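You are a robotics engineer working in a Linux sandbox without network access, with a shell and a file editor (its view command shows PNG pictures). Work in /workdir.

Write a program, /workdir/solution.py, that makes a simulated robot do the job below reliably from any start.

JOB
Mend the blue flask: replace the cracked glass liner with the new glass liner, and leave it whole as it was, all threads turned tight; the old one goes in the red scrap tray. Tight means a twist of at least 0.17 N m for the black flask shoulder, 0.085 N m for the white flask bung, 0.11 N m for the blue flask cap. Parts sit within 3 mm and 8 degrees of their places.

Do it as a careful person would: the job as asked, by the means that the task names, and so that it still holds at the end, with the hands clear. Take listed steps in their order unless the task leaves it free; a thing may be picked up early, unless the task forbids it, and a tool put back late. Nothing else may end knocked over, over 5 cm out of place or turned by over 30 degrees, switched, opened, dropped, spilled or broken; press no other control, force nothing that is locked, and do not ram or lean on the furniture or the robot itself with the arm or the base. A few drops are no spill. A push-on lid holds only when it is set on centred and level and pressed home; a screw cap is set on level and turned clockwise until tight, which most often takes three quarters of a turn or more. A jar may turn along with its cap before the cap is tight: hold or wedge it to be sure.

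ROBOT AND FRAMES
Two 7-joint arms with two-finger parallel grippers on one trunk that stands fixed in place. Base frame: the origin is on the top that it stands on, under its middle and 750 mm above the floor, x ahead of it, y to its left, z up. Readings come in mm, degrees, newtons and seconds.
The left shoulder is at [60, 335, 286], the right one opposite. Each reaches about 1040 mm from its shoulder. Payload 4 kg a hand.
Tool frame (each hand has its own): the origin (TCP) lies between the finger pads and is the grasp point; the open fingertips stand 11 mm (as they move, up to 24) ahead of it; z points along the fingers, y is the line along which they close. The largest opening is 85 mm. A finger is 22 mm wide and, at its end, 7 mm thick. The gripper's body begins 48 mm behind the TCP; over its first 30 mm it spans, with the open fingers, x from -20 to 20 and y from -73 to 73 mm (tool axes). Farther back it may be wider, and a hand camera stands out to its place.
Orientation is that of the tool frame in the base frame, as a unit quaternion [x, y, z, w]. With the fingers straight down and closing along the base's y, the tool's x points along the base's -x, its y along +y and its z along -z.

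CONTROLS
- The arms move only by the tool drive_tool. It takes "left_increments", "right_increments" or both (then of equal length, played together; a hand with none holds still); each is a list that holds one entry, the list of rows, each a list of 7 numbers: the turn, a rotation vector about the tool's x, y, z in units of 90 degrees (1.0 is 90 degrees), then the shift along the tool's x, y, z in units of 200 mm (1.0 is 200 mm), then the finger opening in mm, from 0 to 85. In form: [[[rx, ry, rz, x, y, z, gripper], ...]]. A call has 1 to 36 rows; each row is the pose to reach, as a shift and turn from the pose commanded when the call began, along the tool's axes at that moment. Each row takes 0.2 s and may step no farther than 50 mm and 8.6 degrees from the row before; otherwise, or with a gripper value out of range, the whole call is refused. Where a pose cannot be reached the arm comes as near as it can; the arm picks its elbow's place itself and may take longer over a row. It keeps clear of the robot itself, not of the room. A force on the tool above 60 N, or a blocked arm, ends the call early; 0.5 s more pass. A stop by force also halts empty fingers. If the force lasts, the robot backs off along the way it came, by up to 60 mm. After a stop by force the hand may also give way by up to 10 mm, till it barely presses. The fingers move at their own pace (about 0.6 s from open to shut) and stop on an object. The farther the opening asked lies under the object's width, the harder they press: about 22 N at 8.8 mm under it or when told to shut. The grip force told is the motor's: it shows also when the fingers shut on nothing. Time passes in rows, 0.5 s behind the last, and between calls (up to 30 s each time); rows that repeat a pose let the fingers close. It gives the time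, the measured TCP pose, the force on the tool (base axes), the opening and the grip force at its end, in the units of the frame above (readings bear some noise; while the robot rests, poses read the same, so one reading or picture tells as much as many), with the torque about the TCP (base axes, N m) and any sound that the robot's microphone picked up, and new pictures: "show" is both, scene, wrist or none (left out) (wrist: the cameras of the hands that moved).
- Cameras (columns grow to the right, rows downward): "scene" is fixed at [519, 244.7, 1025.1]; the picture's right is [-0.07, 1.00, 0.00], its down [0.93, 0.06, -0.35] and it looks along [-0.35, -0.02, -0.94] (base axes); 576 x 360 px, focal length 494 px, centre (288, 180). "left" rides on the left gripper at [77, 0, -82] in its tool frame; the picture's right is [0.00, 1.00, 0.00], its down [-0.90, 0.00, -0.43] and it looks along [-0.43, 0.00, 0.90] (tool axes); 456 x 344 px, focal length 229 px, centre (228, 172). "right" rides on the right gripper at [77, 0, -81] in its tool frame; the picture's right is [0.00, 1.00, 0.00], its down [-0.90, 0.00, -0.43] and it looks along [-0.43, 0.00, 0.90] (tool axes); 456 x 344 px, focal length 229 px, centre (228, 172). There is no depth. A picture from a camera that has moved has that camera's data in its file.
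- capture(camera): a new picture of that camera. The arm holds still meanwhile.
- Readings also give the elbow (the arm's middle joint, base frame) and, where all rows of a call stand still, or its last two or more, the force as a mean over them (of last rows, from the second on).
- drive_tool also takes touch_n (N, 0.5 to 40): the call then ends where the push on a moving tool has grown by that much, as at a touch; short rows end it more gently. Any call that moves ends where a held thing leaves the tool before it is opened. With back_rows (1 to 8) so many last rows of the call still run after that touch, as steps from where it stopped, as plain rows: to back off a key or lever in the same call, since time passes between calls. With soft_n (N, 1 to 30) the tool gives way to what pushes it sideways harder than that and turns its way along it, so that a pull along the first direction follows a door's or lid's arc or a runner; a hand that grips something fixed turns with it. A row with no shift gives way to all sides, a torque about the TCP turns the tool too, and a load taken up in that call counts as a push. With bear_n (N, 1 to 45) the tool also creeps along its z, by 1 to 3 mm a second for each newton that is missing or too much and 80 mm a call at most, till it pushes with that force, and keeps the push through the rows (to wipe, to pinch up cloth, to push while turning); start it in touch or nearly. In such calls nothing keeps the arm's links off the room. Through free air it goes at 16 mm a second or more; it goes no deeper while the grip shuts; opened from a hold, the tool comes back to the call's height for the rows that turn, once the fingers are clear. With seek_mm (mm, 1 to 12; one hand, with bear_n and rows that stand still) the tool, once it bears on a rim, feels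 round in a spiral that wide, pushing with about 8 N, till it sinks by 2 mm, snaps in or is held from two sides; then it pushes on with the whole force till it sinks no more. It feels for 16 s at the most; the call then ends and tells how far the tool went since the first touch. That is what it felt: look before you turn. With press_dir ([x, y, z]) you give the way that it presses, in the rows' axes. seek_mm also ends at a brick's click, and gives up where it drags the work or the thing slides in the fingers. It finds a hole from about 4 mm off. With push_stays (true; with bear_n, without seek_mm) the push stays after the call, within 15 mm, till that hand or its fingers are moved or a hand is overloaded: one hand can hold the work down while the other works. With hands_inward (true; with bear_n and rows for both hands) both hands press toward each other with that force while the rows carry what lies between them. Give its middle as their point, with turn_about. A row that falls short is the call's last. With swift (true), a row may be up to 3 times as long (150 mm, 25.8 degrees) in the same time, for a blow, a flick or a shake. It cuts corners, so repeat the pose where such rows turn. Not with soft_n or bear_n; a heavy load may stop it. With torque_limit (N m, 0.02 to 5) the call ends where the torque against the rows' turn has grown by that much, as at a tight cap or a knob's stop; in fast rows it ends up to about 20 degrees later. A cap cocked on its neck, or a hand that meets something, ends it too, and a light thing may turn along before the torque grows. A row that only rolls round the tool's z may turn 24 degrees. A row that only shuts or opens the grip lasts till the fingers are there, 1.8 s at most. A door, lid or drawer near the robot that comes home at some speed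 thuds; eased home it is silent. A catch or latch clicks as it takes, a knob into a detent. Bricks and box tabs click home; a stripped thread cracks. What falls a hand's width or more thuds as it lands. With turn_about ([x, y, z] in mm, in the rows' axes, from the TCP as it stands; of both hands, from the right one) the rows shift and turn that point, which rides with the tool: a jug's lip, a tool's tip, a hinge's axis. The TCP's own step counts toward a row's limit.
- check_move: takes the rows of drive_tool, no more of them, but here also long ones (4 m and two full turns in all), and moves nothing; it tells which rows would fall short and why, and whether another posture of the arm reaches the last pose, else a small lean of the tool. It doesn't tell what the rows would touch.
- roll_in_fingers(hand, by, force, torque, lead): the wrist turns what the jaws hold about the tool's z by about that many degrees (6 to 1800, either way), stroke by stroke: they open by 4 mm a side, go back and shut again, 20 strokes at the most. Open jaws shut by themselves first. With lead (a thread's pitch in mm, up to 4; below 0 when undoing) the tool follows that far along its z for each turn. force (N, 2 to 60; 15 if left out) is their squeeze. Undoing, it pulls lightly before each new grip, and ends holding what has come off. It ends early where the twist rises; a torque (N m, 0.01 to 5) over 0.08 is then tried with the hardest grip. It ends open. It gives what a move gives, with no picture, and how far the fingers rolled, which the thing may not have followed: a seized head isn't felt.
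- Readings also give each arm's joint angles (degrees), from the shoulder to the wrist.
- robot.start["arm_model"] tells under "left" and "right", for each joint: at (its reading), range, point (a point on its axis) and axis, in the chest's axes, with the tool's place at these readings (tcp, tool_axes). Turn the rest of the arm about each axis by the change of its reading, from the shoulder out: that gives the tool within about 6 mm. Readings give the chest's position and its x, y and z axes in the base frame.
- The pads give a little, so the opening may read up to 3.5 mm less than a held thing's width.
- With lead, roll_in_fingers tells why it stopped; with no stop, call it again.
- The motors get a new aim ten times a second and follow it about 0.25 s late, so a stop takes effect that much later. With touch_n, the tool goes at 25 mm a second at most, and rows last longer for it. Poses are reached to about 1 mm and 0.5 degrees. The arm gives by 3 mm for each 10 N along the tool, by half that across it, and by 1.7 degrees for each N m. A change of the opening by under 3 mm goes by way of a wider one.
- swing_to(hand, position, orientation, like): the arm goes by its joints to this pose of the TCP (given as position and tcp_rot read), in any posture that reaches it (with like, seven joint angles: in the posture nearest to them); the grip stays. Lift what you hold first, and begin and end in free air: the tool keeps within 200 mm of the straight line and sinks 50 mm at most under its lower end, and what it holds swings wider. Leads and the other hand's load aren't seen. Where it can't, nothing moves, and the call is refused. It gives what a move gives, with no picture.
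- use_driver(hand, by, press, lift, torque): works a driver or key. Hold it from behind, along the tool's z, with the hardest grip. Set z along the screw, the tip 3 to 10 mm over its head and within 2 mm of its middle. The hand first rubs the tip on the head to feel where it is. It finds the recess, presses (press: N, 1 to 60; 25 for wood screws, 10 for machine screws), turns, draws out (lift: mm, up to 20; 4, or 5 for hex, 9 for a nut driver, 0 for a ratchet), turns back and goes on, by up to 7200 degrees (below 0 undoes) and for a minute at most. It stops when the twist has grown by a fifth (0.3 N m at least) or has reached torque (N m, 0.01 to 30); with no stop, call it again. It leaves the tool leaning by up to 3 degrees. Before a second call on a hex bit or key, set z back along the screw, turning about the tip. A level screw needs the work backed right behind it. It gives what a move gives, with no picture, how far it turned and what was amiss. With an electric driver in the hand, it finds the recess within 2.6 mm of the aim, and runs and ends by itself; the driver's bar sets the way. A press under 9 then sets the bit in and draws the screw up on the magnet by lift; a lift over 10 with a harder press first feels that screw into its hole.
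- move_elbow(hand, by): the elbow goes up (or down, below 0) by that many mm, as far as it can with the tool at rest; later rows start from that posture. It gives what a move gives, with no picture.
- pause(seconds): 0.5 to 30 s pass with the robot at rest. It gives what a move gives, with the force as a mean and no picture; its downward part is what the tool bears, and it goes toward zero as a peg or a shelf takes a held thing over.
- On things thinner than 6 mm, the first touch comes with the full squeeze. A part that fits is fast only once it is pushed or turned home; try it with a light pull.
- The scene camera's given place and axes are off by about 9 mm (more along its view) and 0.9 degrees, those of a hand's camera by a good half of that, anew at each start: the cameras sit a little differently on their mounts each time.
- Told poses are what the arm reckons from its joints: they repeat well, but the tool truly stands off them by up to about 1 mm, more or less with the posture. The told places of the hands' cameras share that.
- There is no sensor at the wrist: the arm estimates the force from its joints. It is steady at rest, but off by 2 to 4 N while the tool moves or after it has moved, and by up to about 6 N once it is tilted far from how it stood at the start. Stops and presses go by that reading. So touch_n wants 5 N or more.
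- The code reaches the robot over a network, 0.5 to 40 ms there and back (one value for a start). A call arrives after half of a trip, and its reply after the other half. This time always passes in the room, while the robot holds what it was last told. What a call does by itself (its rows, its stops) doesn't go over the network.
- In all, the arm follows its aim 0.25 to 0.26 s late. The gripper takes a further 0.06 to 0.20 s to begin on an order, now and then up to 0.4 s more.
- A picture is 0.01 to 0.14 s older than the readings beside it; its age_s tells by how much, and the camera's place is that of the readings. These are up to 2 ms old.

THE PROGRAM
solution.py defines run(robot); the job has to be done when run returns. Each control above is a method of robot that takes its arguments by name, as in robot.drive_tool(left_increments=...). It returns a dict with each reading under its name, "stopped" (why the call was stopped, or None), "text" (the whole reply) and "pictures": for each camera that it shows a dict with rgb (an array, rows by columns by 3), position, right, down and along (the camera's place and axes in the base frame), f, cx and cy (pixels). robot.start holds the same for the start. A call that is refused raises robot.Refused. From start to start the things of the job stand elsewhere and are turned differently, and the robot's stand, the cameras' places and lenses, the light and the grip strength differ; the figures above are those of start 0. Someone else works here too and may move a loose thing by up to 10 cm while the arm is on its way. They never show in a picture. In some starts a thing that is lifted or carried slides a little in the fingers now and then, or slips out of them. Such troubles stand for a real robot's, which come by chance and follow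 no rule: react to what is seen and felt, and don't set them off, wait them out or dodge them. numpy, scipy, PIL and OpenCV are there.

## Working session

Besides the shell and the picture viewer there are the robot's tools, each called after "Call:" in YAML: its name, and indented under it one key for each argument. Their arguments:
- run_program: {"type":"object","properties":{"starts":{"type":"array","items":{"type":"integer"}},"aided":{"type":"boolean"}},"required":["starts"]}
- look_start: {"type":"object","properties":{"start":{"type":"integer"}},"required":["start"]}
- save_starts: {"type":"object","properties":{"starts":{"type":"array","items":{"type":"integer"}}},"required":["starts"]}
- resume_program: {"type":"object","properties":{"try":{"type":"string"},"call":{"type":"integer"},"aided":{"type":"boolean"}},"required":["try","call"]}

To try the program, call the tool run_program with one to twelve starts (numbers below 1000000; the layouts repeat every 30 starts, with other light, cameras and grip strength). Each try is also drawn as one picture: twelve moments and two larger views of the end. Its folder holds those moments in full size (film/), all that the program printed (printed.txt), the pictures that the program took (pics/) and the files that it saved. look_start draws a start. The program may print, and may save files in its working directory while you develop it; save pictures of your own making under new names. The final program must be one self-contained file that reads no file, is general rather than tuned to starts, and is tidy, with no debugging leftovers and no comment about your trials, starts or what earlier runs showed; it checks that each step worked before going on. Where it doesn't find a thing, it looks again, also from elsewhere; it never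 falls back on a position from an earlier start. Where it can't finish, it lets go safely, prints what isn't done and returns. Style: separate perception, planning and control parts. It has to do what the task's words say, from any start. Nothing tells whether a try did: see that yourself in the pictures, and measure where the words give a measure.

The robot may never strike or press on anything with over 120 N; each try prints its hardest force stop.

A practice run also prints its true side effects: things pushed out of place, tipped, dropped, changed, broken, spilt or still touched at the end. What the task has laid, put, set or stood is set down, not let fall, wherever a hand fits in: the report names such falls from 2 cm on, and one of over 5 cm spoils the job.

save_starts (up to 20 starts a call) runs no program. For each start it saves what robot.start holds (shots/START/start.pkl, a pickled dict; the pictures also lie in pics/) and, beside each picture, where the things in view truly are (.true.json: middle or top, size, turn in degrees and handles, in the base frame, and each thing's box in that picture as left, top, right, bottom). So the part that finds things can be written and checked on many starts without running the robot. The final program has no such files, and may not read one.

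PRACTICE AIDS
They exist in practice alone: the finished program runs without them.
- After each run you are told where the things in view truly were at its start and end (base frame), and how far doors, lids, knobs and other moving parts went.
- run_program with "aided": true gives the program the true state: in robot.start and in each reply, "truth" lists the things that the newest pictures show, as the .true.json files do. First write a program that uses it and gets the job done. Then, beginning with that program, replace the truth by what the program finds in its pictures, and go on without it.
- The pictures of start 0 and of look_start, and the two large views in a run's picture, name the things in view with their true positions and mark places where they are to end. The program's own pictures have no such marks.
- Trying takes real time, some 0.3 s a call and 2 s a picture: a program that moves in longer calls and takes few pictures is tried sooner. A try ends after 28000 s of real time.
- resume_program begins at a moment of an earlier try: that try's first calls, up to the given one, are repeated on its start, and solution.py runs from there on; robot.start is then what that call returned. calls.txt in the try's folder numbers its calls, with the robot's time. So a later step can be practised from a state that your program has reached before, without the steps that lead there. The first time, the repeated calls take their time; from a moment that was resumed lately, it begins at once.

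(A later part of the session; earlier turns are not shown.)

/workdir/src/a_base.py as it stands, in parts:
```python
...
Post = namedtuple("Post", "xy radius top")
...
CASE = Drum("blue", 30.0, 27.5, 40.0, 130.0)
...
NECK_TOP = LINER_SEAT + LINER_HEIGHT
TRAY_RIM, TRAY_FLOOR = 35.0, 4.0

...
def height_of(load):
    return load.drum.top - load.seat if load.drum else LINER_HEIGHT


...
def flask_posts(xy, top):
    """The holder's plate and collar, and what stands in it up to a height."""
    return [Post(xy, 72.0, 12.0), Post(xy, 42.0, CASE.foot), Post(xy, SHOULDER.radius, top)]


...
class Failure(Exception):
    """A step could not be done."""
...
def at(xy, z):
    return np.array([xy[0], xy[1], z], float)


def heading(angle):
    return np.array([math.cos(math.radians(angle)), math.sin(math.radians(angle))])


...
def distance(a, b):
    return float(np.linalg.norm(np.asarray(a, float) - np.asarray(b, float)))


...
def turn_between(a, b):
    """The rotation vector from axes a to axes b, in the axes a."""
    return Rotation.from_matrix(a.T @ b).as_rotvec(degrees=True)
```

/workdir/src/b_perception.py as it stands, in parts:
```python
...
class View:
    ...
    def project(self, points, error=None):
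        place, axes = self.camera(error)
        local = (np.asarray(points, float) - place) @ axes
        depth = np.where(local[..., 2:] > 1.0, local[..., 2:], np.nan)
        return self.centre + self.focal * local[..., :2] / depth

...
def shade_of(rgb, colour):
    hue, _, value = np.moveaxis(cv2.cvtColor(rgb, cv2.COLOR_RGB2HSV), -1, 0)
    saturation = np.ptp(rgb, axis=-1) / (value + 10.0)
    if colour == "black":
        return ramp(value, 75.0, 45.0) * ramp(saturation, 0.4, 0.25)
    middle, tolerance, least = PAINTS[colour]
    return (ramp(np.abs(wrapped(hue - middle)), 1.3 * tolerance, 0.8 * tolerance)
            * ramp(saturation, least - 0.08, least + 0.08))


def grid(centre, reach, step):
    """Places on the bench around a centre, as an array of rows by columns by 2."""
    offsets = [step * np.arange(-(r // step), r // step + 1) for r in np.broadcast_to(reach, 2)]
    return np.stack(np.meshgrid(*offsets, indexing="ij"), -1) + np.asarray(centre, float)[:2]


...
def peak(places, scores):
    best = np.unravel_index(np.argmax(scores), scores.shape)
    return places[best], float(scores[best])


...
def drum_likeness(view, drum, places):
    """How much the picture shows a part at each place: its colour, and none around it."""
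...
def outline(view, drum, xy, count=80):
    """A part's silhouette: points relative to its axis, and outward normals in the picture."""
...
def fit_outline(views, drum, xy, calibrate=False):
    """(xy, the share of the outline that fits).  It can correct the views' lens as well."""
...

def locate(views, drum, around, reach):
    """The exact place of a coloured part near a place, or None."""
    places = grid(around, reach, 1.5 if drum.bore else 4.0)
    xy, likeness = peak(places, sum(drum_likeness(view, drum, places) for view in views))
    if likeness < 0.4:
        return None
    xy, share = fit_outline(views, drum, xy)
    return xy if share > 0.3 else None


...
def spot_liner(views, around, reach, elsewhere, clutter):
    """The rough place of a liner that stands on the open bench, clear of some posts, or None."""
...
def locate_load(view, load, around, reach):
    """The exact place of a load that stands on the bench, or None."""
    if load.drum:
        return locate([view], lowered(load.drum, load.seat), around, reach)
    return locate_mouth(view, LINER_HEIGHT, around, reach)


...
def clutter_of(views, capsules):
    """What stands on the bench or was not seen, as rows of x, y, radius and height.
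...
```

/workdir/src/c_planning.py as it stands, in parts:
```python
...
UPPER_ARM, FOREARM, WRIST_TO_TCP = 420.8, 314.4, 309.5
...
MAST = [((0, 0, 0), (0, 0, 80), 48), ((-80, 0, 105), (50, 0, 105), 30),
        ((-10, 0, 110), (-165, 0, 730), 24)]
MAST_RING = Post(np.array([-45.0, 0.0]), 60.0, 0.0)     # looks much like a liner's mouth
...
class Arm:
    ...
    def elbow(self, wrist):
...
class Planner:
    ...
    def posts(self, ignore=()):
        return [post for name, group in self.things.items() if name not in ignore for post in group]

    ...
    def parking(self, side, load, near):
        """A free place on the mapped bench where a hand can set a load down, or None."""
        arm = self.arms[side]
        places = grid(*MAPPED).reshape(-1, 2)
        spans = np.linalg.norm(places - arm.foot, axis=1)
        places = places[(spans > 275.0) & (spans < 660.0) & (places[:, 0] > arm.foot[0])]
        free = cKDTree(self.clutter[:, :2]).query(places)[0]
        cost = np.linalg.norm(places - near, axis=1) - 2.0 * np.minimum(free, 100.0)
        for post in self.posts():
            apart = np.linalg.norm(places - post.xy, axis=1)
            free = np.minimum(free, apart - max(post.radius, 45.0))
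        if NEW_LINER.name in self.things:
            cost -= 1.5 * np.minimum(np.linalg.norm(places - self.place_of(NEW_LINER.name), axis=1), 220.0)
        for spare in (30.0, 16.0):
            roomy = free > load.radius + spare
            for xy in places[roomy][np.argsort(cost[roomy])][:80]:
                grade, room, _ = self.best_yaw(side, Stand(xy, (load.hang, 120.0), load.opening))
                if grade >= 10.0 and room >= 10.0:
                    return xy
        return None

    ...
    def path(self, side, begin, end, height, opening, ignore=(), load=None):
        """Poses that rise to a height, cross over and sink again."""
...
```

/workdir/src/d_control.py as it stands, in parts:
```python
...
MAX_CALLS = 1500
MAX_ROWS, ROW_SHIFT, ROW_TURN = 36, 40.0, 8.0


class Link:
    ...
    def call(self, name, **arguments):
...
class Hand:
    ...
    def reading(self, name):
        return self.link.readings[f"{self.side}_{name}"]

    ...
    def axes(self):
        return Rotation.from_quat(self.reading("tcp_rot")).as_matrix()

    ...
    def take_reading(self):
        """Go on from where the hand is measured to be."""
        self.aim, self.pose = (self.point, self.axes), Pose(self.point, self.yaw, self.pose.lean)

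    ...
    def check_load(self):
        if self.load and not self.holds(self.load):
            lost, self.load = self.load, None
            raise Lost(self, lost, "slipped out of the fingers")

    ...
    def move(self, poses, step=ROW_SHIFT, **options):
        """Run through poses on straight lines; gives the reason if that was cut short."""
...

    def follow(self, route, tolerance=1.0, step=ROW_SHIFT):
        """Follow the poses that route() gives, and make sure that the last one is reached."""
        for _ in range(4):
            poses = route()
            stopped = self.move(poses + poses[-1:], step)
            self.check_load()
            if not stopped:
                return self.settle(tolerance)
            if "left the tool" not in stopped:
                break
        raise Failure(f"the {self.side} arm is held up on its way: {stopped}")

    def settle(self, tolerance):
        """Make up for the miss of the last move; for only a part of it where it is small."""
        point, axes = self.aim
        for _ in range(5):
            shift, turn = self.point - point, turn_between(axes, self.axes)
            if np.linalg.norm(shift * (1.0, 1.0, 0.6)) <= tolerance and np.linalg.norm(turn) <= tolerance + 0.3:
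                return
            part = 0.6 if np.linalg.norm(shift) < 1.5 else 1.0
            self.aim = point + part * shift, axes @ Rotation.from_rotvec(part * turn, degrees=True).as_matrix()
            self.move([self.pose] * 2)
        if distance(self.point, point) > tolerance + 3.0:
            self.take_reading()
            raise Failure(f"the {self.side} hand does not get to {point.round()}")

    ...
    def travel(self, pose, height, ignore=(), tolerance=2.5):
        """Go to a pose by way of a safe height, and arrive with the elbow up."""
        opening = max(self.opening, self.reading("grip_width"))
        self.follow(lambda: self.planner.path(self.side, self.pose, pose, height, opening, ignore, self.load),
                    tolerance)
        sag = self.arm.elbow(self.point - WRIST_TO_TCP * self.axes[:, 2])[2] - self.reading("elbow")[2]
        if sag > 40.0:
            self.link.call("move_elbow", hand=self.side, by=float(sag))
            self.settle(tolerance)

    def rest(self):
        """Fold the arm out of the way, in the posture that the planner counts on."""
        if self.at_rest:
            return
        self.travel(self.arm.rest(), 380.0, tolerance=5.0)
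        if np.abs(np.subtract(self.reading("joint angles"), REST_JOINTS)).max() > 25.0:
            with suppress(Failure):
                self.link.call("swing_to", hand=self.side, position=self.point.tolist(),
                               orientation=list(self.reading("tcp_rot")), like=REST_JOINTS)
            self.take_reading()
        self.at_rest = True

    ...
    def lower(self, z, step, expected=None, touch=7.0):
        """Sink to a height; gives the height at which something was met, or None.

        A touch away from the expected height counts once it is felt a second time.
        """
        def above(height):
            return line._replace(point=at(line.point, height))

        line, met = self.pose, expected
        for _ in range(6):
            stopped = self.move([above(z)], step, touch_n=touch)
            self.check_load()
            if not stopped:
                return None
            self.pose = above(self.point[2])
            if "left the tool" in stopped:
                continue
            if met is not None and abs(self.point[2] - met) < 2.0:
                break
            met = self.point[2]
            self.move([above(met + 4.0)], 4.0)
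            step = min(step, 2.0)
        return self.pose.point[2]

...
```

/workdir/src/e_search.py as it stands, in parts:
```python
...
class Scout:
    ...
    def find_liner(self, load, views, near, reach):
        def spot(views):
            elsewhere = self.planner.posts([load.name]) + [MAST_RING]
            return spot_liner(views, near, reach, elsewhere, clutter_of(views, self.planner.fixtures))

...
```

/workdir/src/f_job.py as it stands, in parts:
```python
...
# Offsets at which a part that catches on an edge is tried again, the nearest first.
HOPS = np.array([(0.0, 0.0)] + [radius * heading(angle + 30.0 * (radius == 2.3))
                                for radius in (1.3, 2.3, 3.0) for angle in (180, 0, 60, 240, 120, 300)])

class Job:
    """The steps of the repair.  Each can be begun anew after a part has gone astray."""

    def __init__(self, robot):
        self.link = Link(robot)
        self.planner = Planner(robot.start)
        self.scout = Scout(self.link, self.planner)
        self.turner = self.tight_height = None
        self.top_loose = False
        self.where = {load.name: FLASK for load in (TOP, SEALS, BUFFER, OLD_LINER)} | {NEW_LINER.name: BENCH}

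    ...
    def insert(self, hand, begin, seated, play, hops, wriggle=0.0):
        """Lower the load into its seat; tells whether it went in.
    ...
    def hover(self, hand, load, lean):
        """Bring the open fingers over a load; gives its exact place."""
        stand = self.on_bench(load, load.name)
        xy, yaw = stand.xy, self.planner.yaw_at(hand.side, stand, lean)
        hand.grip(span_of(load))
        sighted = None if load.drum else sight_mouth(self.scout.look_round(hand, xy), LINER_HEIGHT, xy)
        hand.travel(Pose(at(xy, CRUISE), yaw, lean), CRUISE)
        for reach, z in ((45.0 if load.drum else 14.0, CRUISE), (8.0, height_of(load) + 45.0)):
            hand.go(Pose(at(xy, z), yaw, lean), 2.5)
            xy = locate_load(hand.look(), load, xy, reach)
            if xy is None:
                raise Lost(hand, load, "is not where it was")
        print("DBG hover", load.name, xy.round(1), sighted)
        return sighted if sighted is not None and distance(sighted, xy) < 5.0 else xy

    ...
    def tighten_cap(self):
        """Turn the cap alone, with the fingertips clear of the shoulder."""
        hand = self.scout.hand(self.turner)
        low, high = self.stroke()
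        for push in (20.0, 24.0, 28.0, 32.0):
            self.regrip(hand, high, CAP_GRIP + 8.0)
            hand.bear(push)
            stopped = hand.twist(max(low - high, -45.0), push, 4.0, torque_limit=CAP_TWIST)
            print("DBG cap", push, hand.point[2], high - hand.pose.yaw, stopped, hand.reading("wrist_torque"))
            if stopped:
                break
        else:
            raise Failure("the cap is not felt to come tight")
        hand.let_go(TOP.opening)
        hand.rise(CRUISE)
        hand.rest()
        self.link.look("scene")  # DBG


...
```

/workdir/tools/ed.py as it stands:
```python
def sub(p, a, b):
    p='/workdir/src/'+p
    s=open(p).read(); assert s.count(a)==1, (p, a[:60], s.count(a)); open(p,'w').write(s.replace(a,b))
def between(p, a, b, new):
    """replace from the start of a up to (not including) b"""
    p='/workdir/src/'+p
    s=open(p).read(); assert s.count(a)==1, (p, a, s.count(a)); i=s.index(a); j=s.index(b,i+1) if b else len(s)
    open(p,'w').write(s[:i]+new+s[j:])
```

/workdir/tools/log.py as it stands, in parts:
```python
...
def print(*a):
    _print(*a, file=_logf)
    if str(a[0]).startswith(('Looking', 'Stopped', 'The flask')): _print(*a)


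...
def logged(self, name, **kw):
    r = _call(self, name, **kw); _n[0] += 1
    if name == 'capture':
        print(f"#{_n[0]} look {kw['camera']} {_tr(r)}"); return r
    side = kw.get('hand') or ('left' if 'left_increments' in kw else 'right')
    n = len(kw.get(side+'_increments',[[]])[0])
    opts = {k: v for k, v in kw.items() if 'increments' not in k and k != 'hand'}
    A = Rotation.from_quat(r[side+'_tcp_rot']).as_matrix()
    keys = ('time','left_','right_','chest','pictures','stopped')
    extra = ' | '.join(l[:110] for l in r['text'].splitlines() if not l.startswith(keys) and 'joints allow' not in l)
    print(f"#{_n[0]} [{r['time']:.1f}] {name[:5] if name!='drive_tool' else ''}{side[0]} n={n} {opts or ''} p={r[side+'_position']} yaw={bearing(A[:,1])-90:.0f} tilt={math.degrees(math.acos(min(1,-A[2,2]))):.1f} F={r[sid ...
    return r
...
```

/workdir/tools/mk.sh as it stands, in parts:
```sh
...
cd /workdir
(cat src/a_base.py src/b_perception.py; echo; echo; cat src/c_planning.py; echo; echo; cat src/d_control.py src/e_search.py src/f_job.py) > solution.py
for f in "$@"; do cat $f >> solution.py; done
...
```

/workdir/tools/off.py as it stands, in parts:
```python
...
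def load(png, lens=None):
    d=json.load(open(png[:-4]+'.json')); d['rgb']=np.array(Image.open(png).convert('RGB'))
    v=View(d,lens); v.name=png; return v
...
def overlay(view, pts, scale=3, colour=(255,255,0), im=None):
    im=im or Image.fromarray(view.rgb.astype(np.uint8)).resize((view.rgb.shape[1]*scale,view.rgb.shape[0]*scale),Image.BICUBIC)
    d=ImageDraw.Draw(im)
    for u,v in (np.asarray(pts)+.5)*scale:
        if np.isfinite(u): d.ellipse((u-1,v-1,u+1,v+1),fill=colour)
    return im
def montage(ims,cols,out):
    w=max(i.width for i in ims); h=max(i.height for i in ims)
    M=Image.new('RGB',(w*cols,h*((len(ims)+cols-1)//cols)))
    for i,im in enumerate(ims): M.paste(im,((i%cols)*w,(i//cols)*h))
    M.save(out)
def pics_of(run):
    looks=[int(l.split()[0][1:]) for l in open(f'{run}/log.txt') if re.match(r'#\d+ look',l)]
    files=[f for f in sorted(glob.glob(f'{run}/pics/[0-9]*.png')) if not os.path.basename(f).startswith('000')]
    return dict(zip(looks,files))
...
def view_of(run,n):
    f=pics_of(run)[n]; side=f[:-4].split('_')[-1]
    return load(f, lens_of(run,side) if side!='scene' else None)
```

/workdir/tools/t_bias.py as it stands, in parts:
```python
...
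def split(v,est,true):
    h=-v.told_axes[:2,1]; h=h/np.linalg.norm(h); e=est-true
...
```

View /workdir/view/a.png

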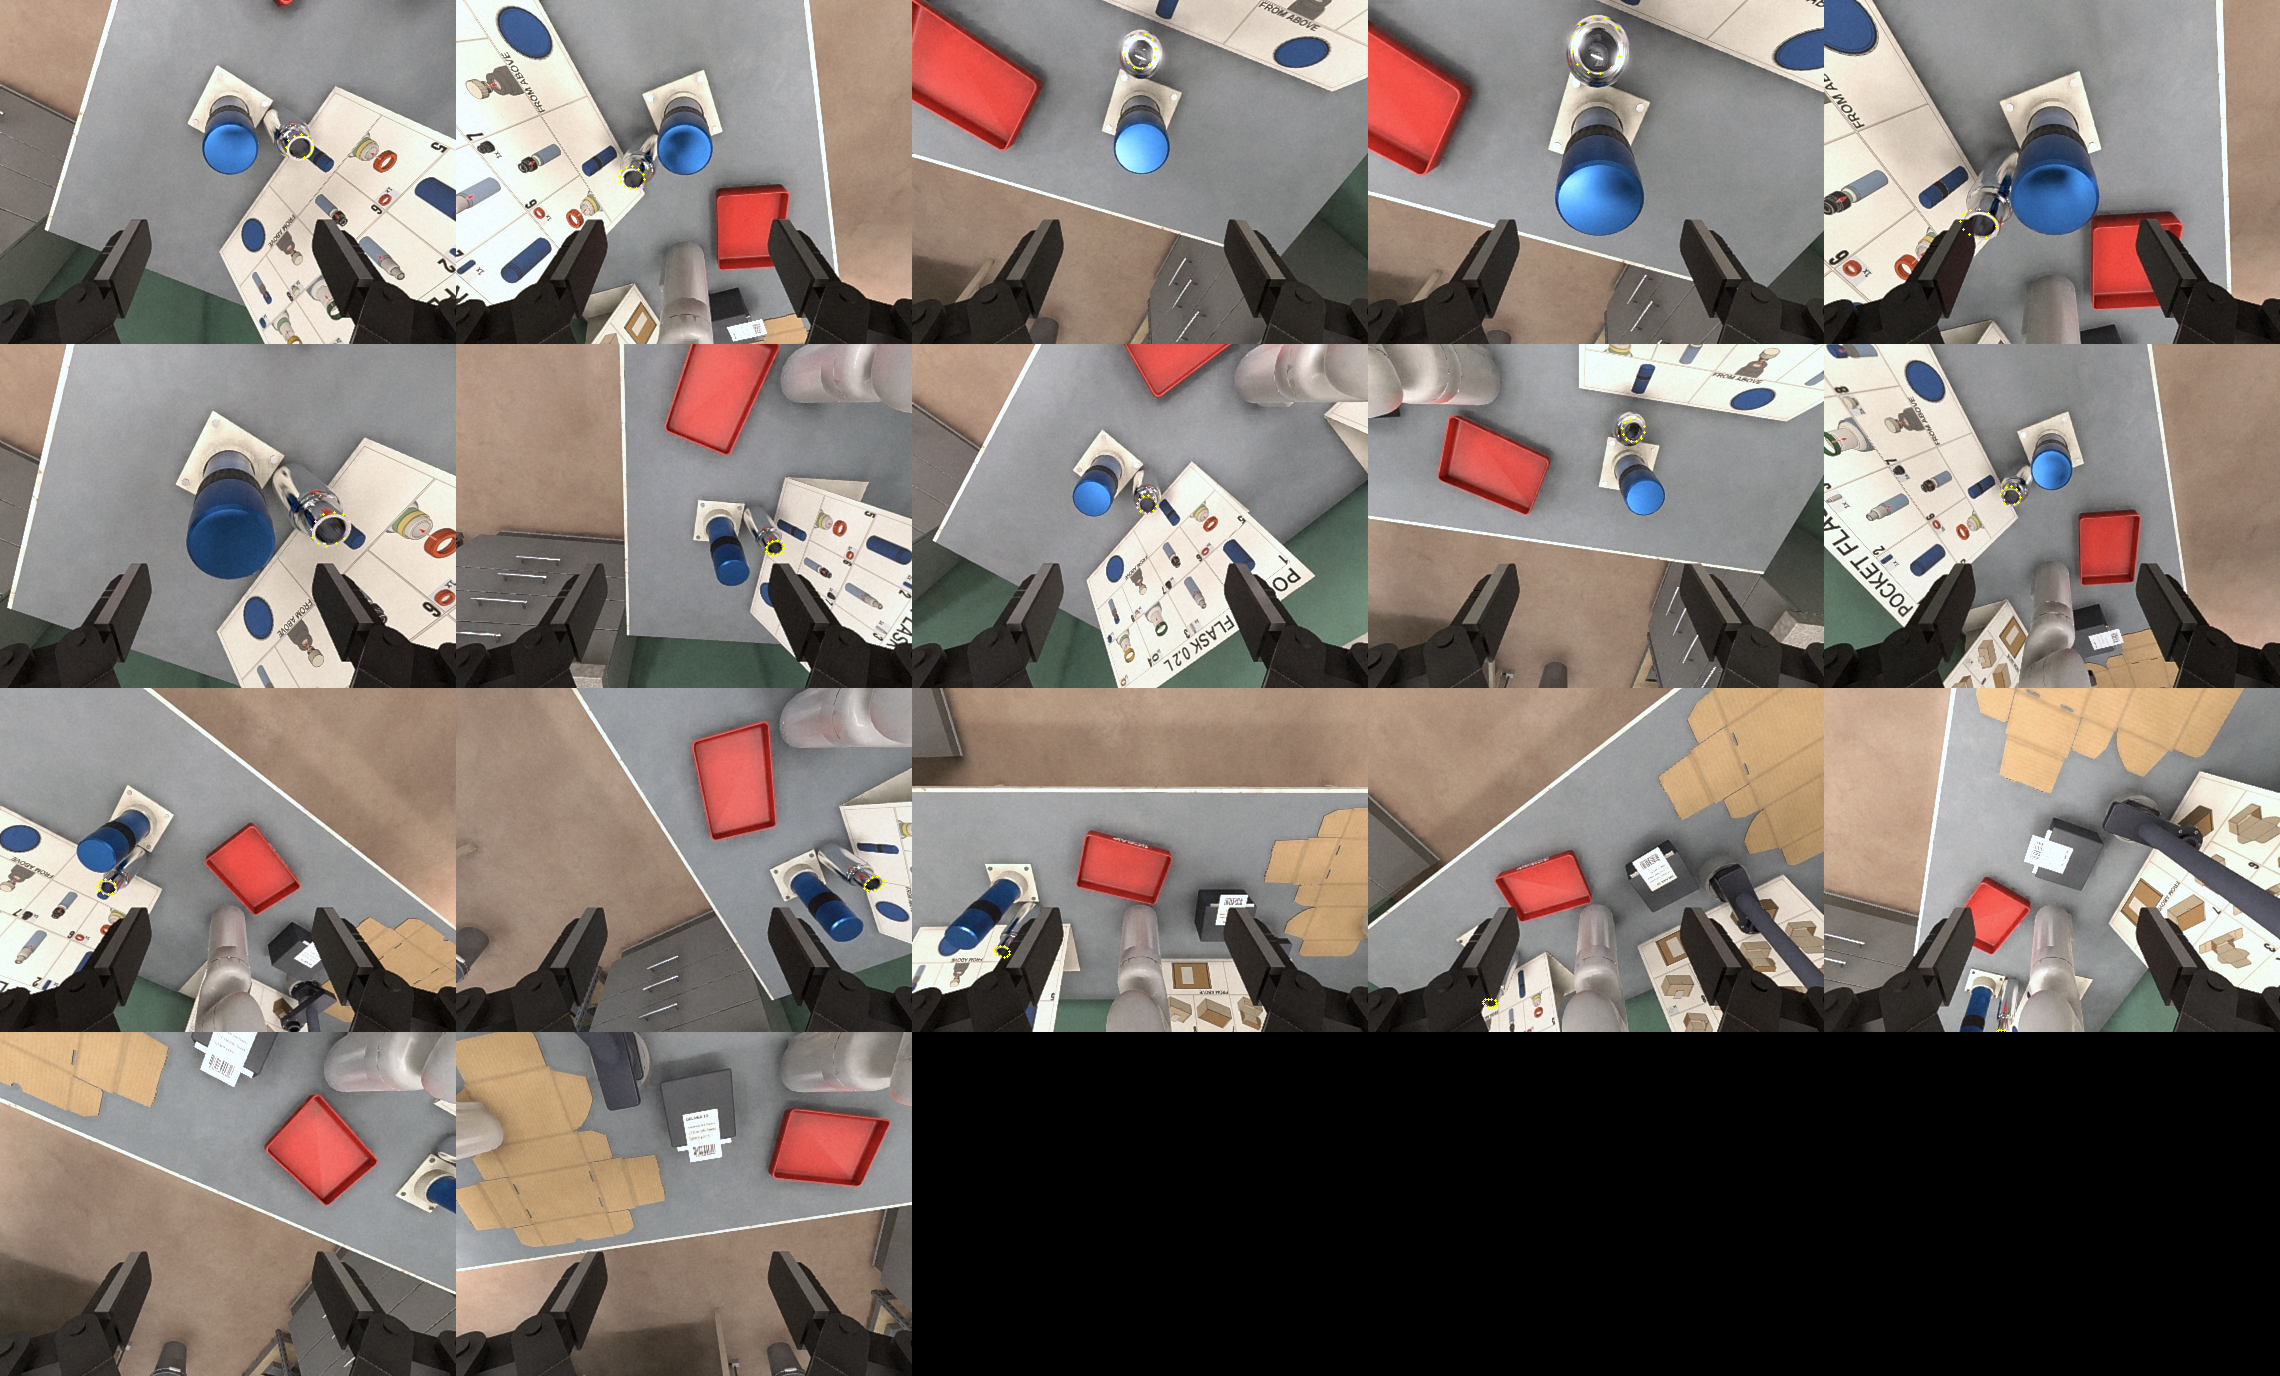

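```bash
cd /workdir; python - <<'E'
import re,glob,numpy as np
for run in sorted(glob.glob('runs/0[56][0-9]_*')):
    try: L=open(run+'/log.txt').read().splitlines()
    except: continue
    last={}; step=0; out=[]
    for l in L:
        if l.startswith('STEP'): step=int(l.split()[1])
        if ' look ' not in l: continue
        for k,v in re.findall(r'(\w+):(\[.*?\])',l):
            p=np.array(eval(v))
            if k in last and np.linalg.norm(p-last[k][0])>6 and abs(p[2]-last[k][0][2])<3 and p[2]<100: out.append(f'{k} {last[k][0]}@{last[k][1]}->{p}@{l.split()[0]} S{step}')
            last[k]=(p,l.split()[0])
    if out: print(run,out)
E
ls runs | wc -l; ls runs | sed 's/.*start//' | sort -n | uniq -c | tr '\n' ' '
```

```text
runs/060_start38 ['green [204 815   5]@#158->[194 808   5]@#160 S6', 'green [194 808   5]@#160->[166 789   5]@#167 S6']
102
     10 0       2 1       1 5      23 8       8 9       5 13       1 16       1 17       3 20      23 22       1 30       1 31       1 32       1 33       1 34       1 35       1 36       1 37       1 38       1 39       1 40       1 42       1 43       1 47       1 48       1 50       1 55       1 56       4 58       1 60       1 61       1 80 
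```

```bash
cd /workdir; cat > tools/t_case.py <<'E'
import sys; sys.path.insert(0,'/workdir/tools')
from off import *
ims=[]
for run in sorted(glob.glob('/workdir/runs/06[04]_*')):
    if not os.path.exists(run+'/state6.pkl'): continue
    L=open(run+'/log.txt').read().splitlines(); P=pics_of(run)
    a=[i for i,l in enumerate(L) if l.startswith('STEP 5')][0]; b=[i for i,l in enumerate(L) if l.startswith('STEP 6')][0]
    looks=[int(l.split()[0][1:]) for l in L[a:b] if re.match(r'#\d+ look',l)][:3]
    side=P[looks[0]][:-4].split('_')[-1]
    st=pickle.load(open(run+'/state5.pkl','rb')); ax=st['axis'][side]
    V=[view_of(run,n) for n in looks]
    xy,sh=fit_outline(V,CASE,ax)
    ins=[l for l in L[a:b] if 'DBG insert' in l]
    nk=[l for l in L[b:] if 'DBG neck' in l]
    print(run[-7:],side,ax.round(1),'fit-ax',(xy-ax).round(1),round(sh,2),len(ins),ins[-1][10:28],nk[0][8:] if nk else '', 'dist',round(distance(V[0].told_place[:2],ax)))
    if len(ims)<6: 
        v=min(V,key=lambda v:distance(v.told_place[:2],ax)); ims.append(overlay(v,v.project(outline(v,CASE,xy)[0]+at(xy,0)),2))
montage(ims,3,'/workdir/view/a.png')
E
python tools/t_case.py
```

```text
start33 right [ 173.1 -201.3] fit-ax [ 1.8 -4.4] 0.14 1  [0. 0.] 167.1 167  [ 173.30052161 -201.16911103] dist 272
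start38 left [174.1 650.3] fit-ax [-4.6 -1.1] 0.24 1  [0. 0.] 167.3 167  [174.71484137 650.88385684] dist 61
start39 right [175.1 -50.7] fit-ax [-1.9  4.6] 0.23 2  [-1.3  0. ] 167.3  [173.73714503 -51.49469294] dist 173
start42 left [174.5  48.3] fit-ax [ 2.3 -2. ] 0.26 1  [0. 0.] 166.9 167  [175.08890364  48.96346728] dist 85
start43 left [173.9 -50.4] fit-ax [ 1.8 -0.6] 0.31 2  [-1.3  0. ] 166.9  [173.0896716  -49.00484317] dist 145
start48 left [175.4 651. ] fit-ax [-2.6 -1.7] 0.33 1  [0. 0.] 166.8 167  [174.17701567 650.70090162] dist 129
start32 right [ 176.6 -101.9] fit-ax [ 1.  -2.1] 0.34 1  [0. 0.] 166.1 167  [ 177.52888381 -102.35192475] dist 151
start34 left [175.9 349.4] fit-ax [1.2 4.2] 0.13 1  [0. 0.] 166.5 167  [177.52726162 350.38539424] dist 112
start35 right [ 176.1 -201.2] fit-ax [0. 0.] 0.0 2  [-1.3  0. ] 166.8  [ 175.08065846 -201.26234891] dist 306
start36 left [125.1  48.2] fit-ax [ 3.4 -3.5] 0.24 10  [0.  2.3] 167.4 1  [126.27402457  50.38241171] dist 212
start37 left [173.2 -98.9] fit-ax [ 3.7 -2.5] 0.15 1  [0. 0.] 167.0 167  [173.05706343 -97.84923349] dist 176
start40 right [173.6 -96.5] fit-ax [ 3.8 -3.9] 0.19 14  [-3.  0.] 167.3 1  [173.58578031 -97.82114866] dist 254
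start55 right [ 173.3 -200.3] fit-ax [ 0.1 -3.4] 0.16 2  [-1.3  0. ] 166.8  [ 173.42016231 -199.41262992] dist 255
start60 left [175.4 351.2] fit-ax [1.8 0.6] 0.17 11  [-0.  -2.3] 166.9  dist 48
start61 left [125.3  49. ] fit-ax [ 1.7 -2. ] 0.23 2  [-1.3  0. ] 166.6  [125.35757618  51.24696923] dist 66
start80 right [ 175.6 -300.8] fit-ax [ 2.1 -6.5] 0.11 1  [0. 0.] 166.5 167  [ 174.61810719 -301.48270074] dist 211
```

```bash
cd /workdir; cp -r src src_bak5; cat > /tmp/e1.py <<'E'
from ed import *
# perception: rough look from afar
sub('b_perception.py','''def locate(views, drum, around, reach):
    """The exact place of a coloured part near a place, or None."""
    places = grid(around, reach, 1.5 if drum.bore else 4.0)
    xy, likeness = peak(places, sum(drum_likeness(view, drum, places) for view in views))
    if likeness < 0.4:
        return None
    xy, share = fit_outline(views, drum, xy)
    return xy if share > 0.3 else None
''','''def locate(view, drum, around, reach):
    """The exact place of a coloured part near a place, or None."""
    places = grid(around, reach, 1.5)
    xy, likeness = peak(places, drum_likeness(view, drum, places))
    if likeness < 0.33:
        return None
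    fitted, share = fit_outline([view], drum, xy)
    return fitted if share > 0.15 and distance(fitted, xy) < 8.0 else xy
''')
sub('b_perception.py','return locate([view], lowered','return locate(view, lowered')
sub('e_search.py','''            elsewhere = self.planner.posts([load.name]) + [MAST_RING]
''','''            elsewhere = [post for post in self.planner.posts([load.name]) if post.top > PLATE_TOP] + [MAST_RING]
''')
sub('a_base.py','Post(xy, 72.0, 12.0)','Post(xy, 72.0, PLATE_TOP)')
sub('a_base.py','TRAY_RIM, TRAY_FLOOR = 35.0, 4.0','TRAY_RIM, TRAY_FLOOR, PLATE_TOP = 35.0, 4.0, 12.0')
sub('c_planning.py','''        places = places[(spans > 275.0) & (spans < 660.0) & (places[:, 0] > arm.foot[0])]
''','''        apart = np.min([np.linalg.norm(places - each.foot, axis=1) for each in self.arms.values()], 0)
        places = places[(spans > 275.0) & (spans < 660.0) & (apart > 200.0) & (places[:, 0] > arm.foot[0])]
''')
sub('d_control.py','''MAX_ROWS, ROW_SHIFT, ROW_TURN = 36, 40.0, 8.0
''','''MAX_ROWS, ROW_SHIFT, ROW_TURN = 36, 40.0, 8.0
FELL_SHORT, LET_SLIP = "out of reach", "left the tool"
''')
sub('d_control.py','''            if stopped:
                return stopped
            self.aim, spots = spots[count - 1], spots[count:]
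''','''            if stopped:
                return stopped
            self.aim, spots = spots[count - 1], spots[count:]
            if FELL_SHORT in self.link.readings["text"] and (
                    distance(self.point, self.aim[0]) > 4.0
                    or np.linalg.norm(turn_between(self.axes, self.aim[1])) > 4.0):
                self.take_reading()
                return FELL_SHORT
''')
between('d_control.py','    def follow(self','    def settle(self','''    def follow(self, route, tolerance=1.0, step=ROW_SHIFT):
        """Follow the poses that route() gives, and make sure that the last one is reached."""
        for _ in range(5):
            poses = route()
            stopped = self.move(poses + poses[-1:], step)
            self.check_load()
            if stopped and stopped != FELL_SHORT and LET_SLIP not in stopped:
                break
            self.lift_elbow(5.0 if stopped else 40.0)
            if not stopped:
                return self.settle(tolerance)
        raise Failure(f"the {self.side} arm is held up on its way: {stopped}")

    def lift_elbow(self, allowed):
        """The elbow swings aside as the wrist turns.  Bring it back up where it has sunk too far."""
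        sag = self.arm.elbow(self.point - WRIST_TO_TCP * self.axes[:, 2])[2] - self.reading("elbow")[2]
        if sag > allowed:
            self.link.call("move_elbow", hand=self.side, by=float(sag))

''')
sub('d_control.py','''        """Go to a pose by way of a safe height, and arrive with the elbow up."""''','''        """Go to a pose by way of a safe height."""''')
sub('d_control.py','''                    tolerance)
        sag = self.arm.elbow(self.point - WRIST_TO_TCP * self.axes[:, 2])[2] - self.reading("elbow")[2]
        if sag > 40.0:
            self.link.call("move_elbow", hand=self.side, by=float(sag))
            self.settle(tolerance)
''','''                    tolerance)
''')
sub('d_control.py','REST_JOINTS)).max() > 25.0','REST_JOINTS)).max() > 5.0')
sub('d_control.py','''            if "left the tool" in stopped:
                continue
''','''            if stopped == FELL_SHORT or LET_SLIP in stopped:
                self.lift_elbow(5.0)
                continue
''')
between('f_job.py','HOPS = np.array','\n\nclass Job','''HOPS = np.array(sorted((1.3 * (a * heading(180.0) + b * heading(60.0)) for a in range(-4, 5) for b in range(-4, 5)),
                       key=lambda hop: round(math.hypot(*hop), 1))[:55])
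''')
sub('f_job.py','(8.0, height_of(load) + 45.0)','(10.0, height_of(load) + 45.0)')
E
PYTHONPATH=tools python /tmp/e1.py; python - <<'E'
import re
s=open('/workdir/tools/log.py').read()
s=s.replace("keys = ('time','left_','right_','chest','pictures','stopped')","keys = ('time','left_','right_','chest','pictures','stopped','head pan')")
s=s.replace("w={r[side+'_grip_width']} ","w={r[side+'_grip_width']} e={[int(v) for v in r[side+'_elbow']]} {[int(v) for v in r[side+'_joint angles']] if name=='swing_to' or r[side+'_position'][2]>445 else ''} ")
s=s.replace("if 'increments' not in k and k != 'hand'}","if 'increments' not in k and k not in ('hand','position','orientation','like')}")
open('/workdir/tools/log.py','w').write(s)
E
cat tools/ed.py; cat tools/mk.sh; tools/mk.sh tools/log.py; python -c "
exec(open('/workdir/solution.py').read().split('_print = print')[0]); print(HOPS.round(1).tolist())"; cat >> tools/t_56.py <<'E'
fix=MAST+[((60,335,0),(60,335,286),50),((60,-335,0),(60,-335,286),50)]
for k in (6,8,12):
    W=V[:k]; print(k, spot_liner(W,fl,(250.,480.),flask_posts(fl,195)[1:]+[MAST_RING],clutter_of(W,fix)))
    c=clutter_of(W,fix); near=c[np.linalg.norm(c[:,:2]-xy,axis=1)<60]; print(np.sum((2*near[:,2])**2*(near[:,3]>60))/(math.pi*3600))
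E
python tools/t_56.py | tail -6; python tools/t_hover.py | grep -c .
```

```text
def sub(p, a, b):
    p='/workdir/src/'+p
    s=open(p).read(); assert s.count(a)==1, (p, a[:60], s.count(a)); open(p,'w').write(s.replace(a,b))
def between(p, a, b, new):
    """replace from the start of a up to (not including) b"""
    p='/workdir/src/'+p
    s=open(p).read(); assert s.count(a)==1, (p, a, s.count(a)); i=s.index(a); j=s.index(b,i+1) if b else len(s)
    open(p,'w').write(s[:i]+new+s[j:])
#!/bin/sh
cd /workdir
(cat src/a_base.py src/b_perception.py; echo; echo; cat src/c_planning.py; echo; echo; cat src/d_control.py src/e_search.py src/f_job.py) > solution.py
for f in "$@"; do cat $f >> solution.py; done
python -c "import ast;ast.parse(open('solution.py').read())" && wc -l solution.py
1872 solution.py
[[0.0, 0.0], [0.6, -1.1], [1.3, -0.0], [-0.7, -1.1], [0.7, 1.1], [-1.3, 0.0], [-0.6, 1.1], [2.0, -1.1], [-0.0, -2.3], [2.0, 1.1], [-2.0, -1.1], [0.0, 2.3], [-2.0, 1.1], [1.3, -2.3], [2.6, -0.0], [-1.3, -2.3], [1.3, 2.3], [-2.6, 0.0], [-1.3, 2.3], [2.6, -2.3], [3.2, -1.1], [0.6, -3.4], [3.2, 1.1], [-0.7, -3.4], [2.6, 2.3], [-2.6, -2.3], [0.7, 3.4], [-3.2, -1.1], [-0.6, 3.4], [-3.2, 1.1], [-2.6, 2.3], [1.9, -3.4], [3.9, -0.0], [-2.0, -3.4], [2.0, 3.4], [-3.9, 0.0], [-1.9, 3.4], [3.9, -2.3], [-0.0, -4.5], [3.9, 2.3], [-3.9, -2.3], [0.0, 4.5], [-3.9, 2.3], [3.2, -3.4], [4.6, -1.1], [1.3, -4.5], [4.6, 1.1], [-1.3, -4.5], [3.3, 3.4], [-3.3, -3.4], [1.3, 4.5], [-4.6, -1.1], [-1.3, 4.5], [-4.6, 1.1], [-3.2, 3.4]]
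6 [ 95. 620.]
0.3310422816311423
8 [ 95. 620.]
0.3310422816311423
12 [ 95. 620.]
0.2928450952890874
60
```

```bash
cd /workdir; PYTHONPATH=tools python - <<'E'
from ed import *
sub('f_job.py','key=lambda hop: round(math.hypot(*hop), 1))[:55])','key=lambda hop: (round(math.hypot(*hop), 1), hop[0]))[:55])')
E
tools/mk.sh tools/log.py
```

```text
1872 solution.py
```

Call:
run_program:
  starts: [41,44,45,46,49,51,52,53,54,57,59,86]
  aided: true

```text
start 41: the program ran to its end; ended at 713 s after 331 calls; force stops 0; side effects: none; picture: runs/065_start41/film.png
truly, at the start (base frame, mm): new glass liner middle [268.0, -238.0, 75.0], turned 57.0 degrees; black flask shoulder middle [175.0, -100.0, 146.0], turned -90.0 degrees; blue flask cap middle [175.0, -100.0, 171.0], turned -90.0 degrees; scrap tray top [191.0, 103.0, 4.0], turned -126.0 degrees; flask leaflet middle [463.0, -118.0, 133.0], turned -101.0 degrees
truly, at the end (base frame, mm): yellow centring ring middle [173.0, -99.0, 153.0], turned -99.0 degrees; orange lip seal middle [173.0, -100.0, 164.0], turned -98.0 degrees; black flask shoulder middle [174.0, -99.0, 146.0], turned 51.0 degrees; blue flask cap middle [174.0, -99.0, 171.0], turned 51.0 degrees; cracked glass liner middle [191.0, 102.0, 79.0], turned -70.0 degrees; scrap tray top [191.0, 103.0, 4.0], turned -126.0 degrees
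The flask is mended.

start 44: the program ran to its end; ended at 737 s after 337 calls; force stops 0; side effects: none; picture: runs/065_start44/film.png
truly, at the start (base frame, mm): new glass liner middle [98.0, -224.0, 75.0], turned 33.0 degrees; black flask shoulder middle [175.0, -100.0, 146.0], turned -90.0 degrees; blue flask cap middle [175.0, -100.0, 171.0], turned -90.0 degrees; scrap tray top [174.0, 122.0, 4.0], turned -125.0 degrees; flask leaflet middle [426.0, -77.0, 133.0], turned -94.0 degrees; blue flask case middle [175.0, -100.0, 69.0], turned -90.0 degrees
truly, at the end (base frame, mm): yellow centring ring middle [174.0, -100.0, 153.0], turned -8.0 degrees; orange lip seal middle [174.0, -101.0, 164.0], turned -8.0 degrees; black flask shoulder middle [174.0, -100.0, 146.0], turned 32.0 degrees; blue flask cap middle [174.0, -100.0, 171.0], turned 32.0 degrees; cracked glass liner middle [176.0, 124.0, 79.0], turned -71.0 degrees; address label middle [206.0, 430.0, 75.0], turned -90.0 degrees; label feeder middle [246.0, 430.0, 38.0], turned -90.0 degrees
The flask is mended.

start 45: the program ran to its end; ended at 687 s after 334 calls; force stops 0; side effects: none; picture: runs/065_start45/film.png
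truly, at the start (base frame, mm): new glass liner middle [259.0, -111.0, 75.0], turned 105.0 degrees; black flask shoulder middle [175.0, -100.0, 146.0], turned -90.0 degrees; blue flask cap middle [175.0, -100.0, 171.0], turned -90.0 degrees; scrap tray top [145.0, 129.0, 4.0], turned -94.0 degrees; flask leaflet middle [435.0, 21.0, 133.0], turned -82.0 degrees; blue flask case middle [175.0, -100.0, 69.0], turned -90.0 degrees
truly, at the end (base frame, mm): new glass liner middle [174.0, -99.0, 91.0], turned 7.0 degrees; black flask shoulder middle [174.0, -99.0, 146.0], turned 56.0 degrees; blue flask cap middle [174.0, -99.0, 171.0], turned 56.0 degrees; cracked glass liner middle [148.0, 130.0, 79.0], turned -93.0 degrees; scrap tray top [145.0, 129.0, 4.0], turned -94.0 degrees; address label middle [205.0, 430.0, 75.0], turned -90.0 degrees; label feeder middle [246.0, 430.0, 38.0], turned -90.0 degrees
The flask is mended.

start 46: the program ran to its end; ended at 752 s after 387 calls; force stops 0; side effects: none; picture: runs/065_start46/film.png
truly, at the start (base frame, mm): new glass liner middle [169.0, -334.0, 75.0], turned -55.0 degrees; black flask shoulder middle [175.0, -200.0, 146.0], turned -90.0 degrees; blue flask cap middle [175.0, -200.0, 171.0], turned -90.0 degrees; scrap tray top [178.0, 89.0, 4.0], turned -93.0 degrees; flask leaflet middle [458.0, -183.0, 133.0], turned -108.0 degrees; blue flask case middle [175.0, -200.0, 69.0], turned -90.0 degrees
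truly, at the end (base frame, mm): black flask shoulder middle [176.0, -200.0, 146.0], turned 47.0 degrees; blue flask cap middle [176.0, -200.0, 171.0], turned 47.0 degrees; cracked glass liner middle [177.0, 92.0, 79.0], turned -29.0 degrees; scrap tray top [178.0, 89.0, 4.0], turned -93.0 degrees; address label middle [206.0, 330.0, 75.0], turned -90.0 degrees; brown mailer right back ear middle [213.0, 557.0, 2.0], turned to 0.0 degrees (shut 90.0, open 0.0); brown mailer right outer wall middle [117.0, 546.0, 2.0], turned to 0.0 degrees (shut 90.0, open 0.0)
truly, parts that move: brown mailer right inner wall turns from 90 (shut) to 0 (open) degrees: 0 at the start, 0 to 0 on the way, 0 at the end; brown mailer right wall top turns from 90 (shut) to 0 (open) degrees: 0 at the start, 0 to 0 on the way, 0 at the end; brown mailer right back ear turns from 90 (shut) to 0 (open) degrees: 0 at the start, 0 to 0 on the way, 0 at the end; brown mailer right outer wall turns from 90 (shut) to 0 (open) degrees: 0 at the start, 0 to 0 on the way, 0 at the end
The flask is mended.

start 49: the program ran to its end; ended at 673 s after 323 calls; force stops 0; side effects: none; picture: runs/065_start49/film.png
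truly, at the start (base frame, mm): new glass liner middle [146.0, -118.0, 75.0], turned -152.0 degrees; black flask shoulder middle [175.0, -200.0, 146.0], turned -90.0 degrees; blue flask cap middle [175.0, -200.0, 171.0], turned -90.0 degrees; scrap tray top [178.0, 60.0, 4.0], turned -114.0 degrees; flask leaflet middle [442.0, -258.0, 133.0], turned -82.0 degrees
truly, at the end (base frame, mm): black flask shoulder middle [175.0, -201.0, 146.0], turned 54.0 degrees; blue flask cap middle [175.0, -201.0, 171.0], turned 54.0 degrees; cracked glass liner middle [176.0, 60.0, 79.0], turned -108.0 degrees; scrap tray top [178.0, 60.0, 4.0], turned -114.0 degrees; address label middle [205.0, 330.0, 75.0], turned -90.0 degrees
truly, parts that move: brown mailer right inner wall turns from 90 (shut) to 0 (open) degrees: 0 at the start, 0 to 0 on the way, 0 at the end
The flask is mended.

start 51: the program ran to its end; ended at 743 s after 361 calls; force stops 0; side effects: none; picture: runs/065_start51/film.png
truly, at the start (base frame, mm): new glass liner middle [293.0, -365.0, 75.0], turned -131.0 degrees; black flask shoulder middle [175.0, -200.0, 146.0], turned -90.0 degrees; blue flask cap middle [175.0, -200.0, 171.0], turned -90.0 degrees; scrap tray top [166.0, 108.0, 4.0], turned -92.0 degrees; flask leaflet middle [508.0, -164.0, 133.0], turned -87.0 degrees
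truly, at the end (base frame, mm): black flask shoulder middle [176.0, -199.0, 146.0], turned 45.0 degrees; blue flask cap middle [176.0, -199.0, 171.0], turned 45.0 degrees; cracked glass liner middle [166.0, 110.0, 79.0], turned -37.0 degrees; scrap tray top [166.0, 108.0, 4.0], turned -92.0 degrees; address label middle [205.0, 330.0, 75.0], turned -90.0 degrees
truly, parts that move: brown mailer right inner wall turns from 90 (shut) to 0 (open) degrees: 0 at the start, 0 to 0 on the way, 0 at the end; brown mailer right wall top turns from 90 (shut) to 0 (open) degrees: 0 at the start, 0 to 0 on the way, 0 at the end
The flask is mended.

start 52: the program ran to its end; ended at 894 s after 420 calls; force stops 0; side effects: none; picture: runs/065_start52/film.png
truly, at the start (base frame, mm): new glass liner middle [223.0, -239.0, 75.0], turned -40.0 degrees; black flask shoulder middle [175.0, -100.0, 146.0], turned -90.0 degrees; blue flask cap middle [175.0, -100.0, 171.0], turned -90.0 degrees; scrap tray top [215.0, 142.0, 4.0], turned -63.0 degrees; flask leaflet middle [481.0, -115.0, 133.0], turned -81.0 degrees; blue flask case middle [175.0, -100.0, 69.0], turned -90.0 degrees
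truly, at the end (base frame, mm): new glass liner middle [174.0, -100.0, 91.0], turned -68.0 degrees; green buffer ring middle [174.0, -100.0, 143.0], turned -10.0 degrees; yellow centring ring middle [175.0, -100.0, 153.0], turned -168.0 degrees; orange lip seal middle [174.0, -100.0, 164.0], turned -168.0 degrees; black flask shoulder middle [174.0, -100.0, 146.0], turned 45.0 degrees; blue flask cap middle [174.0, -100.0, 171.0], turned 45.0 degrees; cracked glass liner middle [218.0, 140.0, 79.0], turned 178.0 degrees; scrap tray top [215.0, 142.0, 4.0], turned -63.0 degrees; address label middle [206.0, 430.0, 75.0], turned -90.0 degrees; label feeder middle [246.0, 430.0, 38.0], turned -90.0 degrees
The flask is mended.

start 53: the program ran to its end; ended at 681 s after 342 calls; force stops 0; side effects: none; picture: runs/065_start53/film.png
truly, at the start (base frame, mm): new glass liner middle [298.0, -244.0, 75.0], turned -154.0 degrees; black flask shoulder middle [175.0, -200.0, 146.0], turned -90.0 degrees; blue flask cap middle [175.0, -200.0, 171.0], turned -90.0 degrees; scrap tray top [171.0, 117.0, 4.0], turned -117.0 degrees; flask leaflet middle [511.0, -174.0, 133.0], turned -92.0 degrees
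truly, at the end (base frame, mm): black flask shoulder middle [175.0, -199.0, 146.0], turned 39.0 degrees; blue flask cap middle [175.0, -199.0, 171.0], turned 39.0 degrees; cracked glass liner middle [169.0, 120.0, 79.0], turned -61.0 degrees; scrap tray top [171.0, 117.0, 4.0], turned -117.0 degrees
truly, parts that move: brown mailer right inner wall turns from 90 (shut) to 0 (open) degrees: 0 at the start, 0 to 0 on the way, 0 at the end
The flask is mended.

start 54: the program ran to its end; ended at 724 s after 349 calls; force stops 0; side effects: none; picture: runs/065_start54/film.png
truly, at the start (base frame, mm): new glass liner middle [238.0, 526.0, 75.0], turned -64.0 degrees; black flask shoulder middle [175.0, 350.0, 146.0], turned 90.0 degrees; blue flask cap middle [175.0, 350.0, 171.0], turned 90.0 degrees; scrap tray top [180.0, 58.0, 4.0], turned 65.0 degrees; red scrap tray middle [180.0, 58.0, 18.0], turned 65.0 degrees; address label middle [144.0, -180.0, 75.0], turned 90.0 degrees; blue flask case middle [175.0, 350.0, 69.0], turned 90.0 degrees; label feeder middle [104.0, -180.0, 38.0], turned 90.0 degrees
truly, at the end (base frame, mm): new glass liner middle [175.0, 350.0, 91.0], turned -117.0 degrees; green buffer ring middle [175.0, 350.0, 143.0], turned 93.0 degrees; yellow centring ring middle [175.0, 351.0, 153.0], turned 60.0 degrees; orange lip seal middle [174.0, 351.0, 164.0], turned 62.0 degrees; black flask shoulder middle [174.0, 350.0, 146.0], turned -57.0 degrees; blue flask cap middle [174.0, 350.0, 171.0], turned -57.0 degrees; cracked glass liner middle [177.0, 57.0, 79.0], turned 149.0 degrees; scrap tray top [180.0, 58.0, 4.0], turned 65.0 degrees
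truly, parts that move: brown mailer right outer wall turns from 90 (shut) to 0 (open) degrees: 0 at the start, 0 to 0 on the way, 0 at the end; brown mailer right front ear turns from 90 (shut) to 0 (open) degrees: -0 at the start, -0 to -0 on the way, -0 at the end; brown mailer right wall top turns from 90 (shut) to 0 (open) degrees: 0 at the start, 0 to 0 on the way, 0 at the end; brown mailer right inner wall turns from 90 (shut) to 0 (open) degrees: 0 at the start, 0 to 0 on the way, 0 at the end; brown mailer front wall turns from 90 (shut) to 0 (open) degrees: 0 at the start, 0 to 0 on the way, 0 at the end; brown mailer right back ear turns from 90 (shut) to 0 (open) degrees: 0 at the start, 0 to 0 on the way, 0 at the end
The flask is mended.

start 57: the program ran to its end; ended at 797 s after 386 calls; force stops 0; side effects: none; picture: runs/065_start57/film.png
truly, at the start (base frame, mm): new glass liner middle [316.0, -321.0, 75.0], turned -163.0 degrees; black flask shoulder middle [175.0, -100.0, 146.0], turned -90.0 degrees; blue flask cap middle [175.0, -100.0, 171.0], turned -90.0 degrees; scrap tray top [159.0, 146.0, 4.0], turned -88.0 degrees; flask leaflet middle [517.0, -116.0, 133.0], turned -89.0 degrees
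truly, at the end (base frame, mm): yellow centring ring middle [174.0, -101.0, 153.0], turned 128.0 degrees; orange lip seal middle [174.0, -101.0, 164.0], turned 145.0 degrees; black flask shoulder middle [174.0, -100.0, 146.0], turned -46.0 degrees; blue flask cap middle [174.0, -100.0, 171.0], turned -46.0 degrees; cracked glass liner middle [159.0, 148.0, 79.0], turned -129.0 degrees; address label middle [205.0, 430.0, 75.0], turned -90.0 degrees; label feeder middle [246.0, 430.0, 38.0], turned -90.0 degrees
truly, parts that move: brown mailer right inner wall turns from 90 (shut) to 0 (open) degrees: 0 at the start, 0 to 0 on the way, 0 at the end
The flask is mended.

start 59: the program ran to its end; ended at 721 s after 346 calls; force stops 0; side effects: none; picture: runs/065_start59/film.png
truly, at the start (base frame, mm): new glass liner middle [232.0, -264.0, 75.0], turned 152.0 degrees; black flask shoulder middle [175.0, 0.0, 146.0], turned -90.0 degrees; blue flask cap middle [175.0, 0.0, 171.0], turned -90.0 degrees; scrap tray top [209.0, 212.0, 4.0], turned -87.0 degrees; flask leaflet middle [475.0, 27.0, 133.0], turned -83.0 degrees; red scrap tray middle [209.0, 212.0, 18.0], turned -87.0 degrees; blue flask case middle [175.0, 0.0, 69.0], turned -90.0 degrees
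truly, at the end (base frame, mm): black flask shoulder middle [176.0, 0.0, 146.0], turned 49.0 degrees; blue flask cap middle [176.0, 0.0, 171.0], turned 49.0 degrees; cracked glass liner middle [211.0, 216.0, 79.0], turned 22.0 degrees; address label middle [205.0, 530.0, 75.0], turned -90.0 degrees; label feeder middle [246.0, 530.0, 38.0], turned -90.0 degrees
The flask is mended.

start 86: the program ran to its end; ended at 670 s after 333 calls; force stops 0; side effects: none; picture: runs/065_start86/film.png
truly, at the start (base frame, mm): new glass liner middle [94.0, 620.0, 75.0], turned 19.0 degrees; black flask shoulder middle [175.0, 650.0, 146.0], turned 90.0 degrees; blue flask cap middle [175.0, 650.0, 171.0], turned 90.0 degrees; scrap tray top [223.0, 370.0, 4.0], turned 74.0 degrees; flask leaflet middle [-59.0, 731.0, 133.0], turned 92.0 degrees; blue flask case middle [175.0, 650.0, 69.0], turned 90.0 degrees; address label middle [145.0, 120.0, 75.0], turned 90.0 degrees
truly, at the end (base frame, mm): black flask shoulder middle [175.0, 651.0, 146.0], turned -130.0 degrees; blue flask cap middle [175.0, 651.0, 171.0], turned -130.0 degrees; cracked glass liner middle [225.0, 386.0, 79.0], turned 54.0 degrees; scrap tray top [223.0, 370.0, 4.0], turned 74.0 degrees; blue flask case middle [175.0, 651.0, 69.0], turned 103.0 degrees; red stopper box middle [215.0, -570.0, 14.0], turned 174.0 degrees; yellow seal pack middle [85.0, -560.0, 9.0], turned -173.0 degrees
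truly, parts that move: brown mailer left inner wall turns from 90 (shut) to 0 (open) degrees: 0 at the start, 0 to 0 on the way, 0 at the end; brown mailer left wall top turns from 90 (shut) to 0 (open) degrees: 0 at the start, 0 to 0 on the way, 0 at the end; brown mailer right inner wall turns from 90 (shut) to 0 (open) degrees: 0 at the start, 0 to 0 on the way, 0 at the end
The flask is mended.
```

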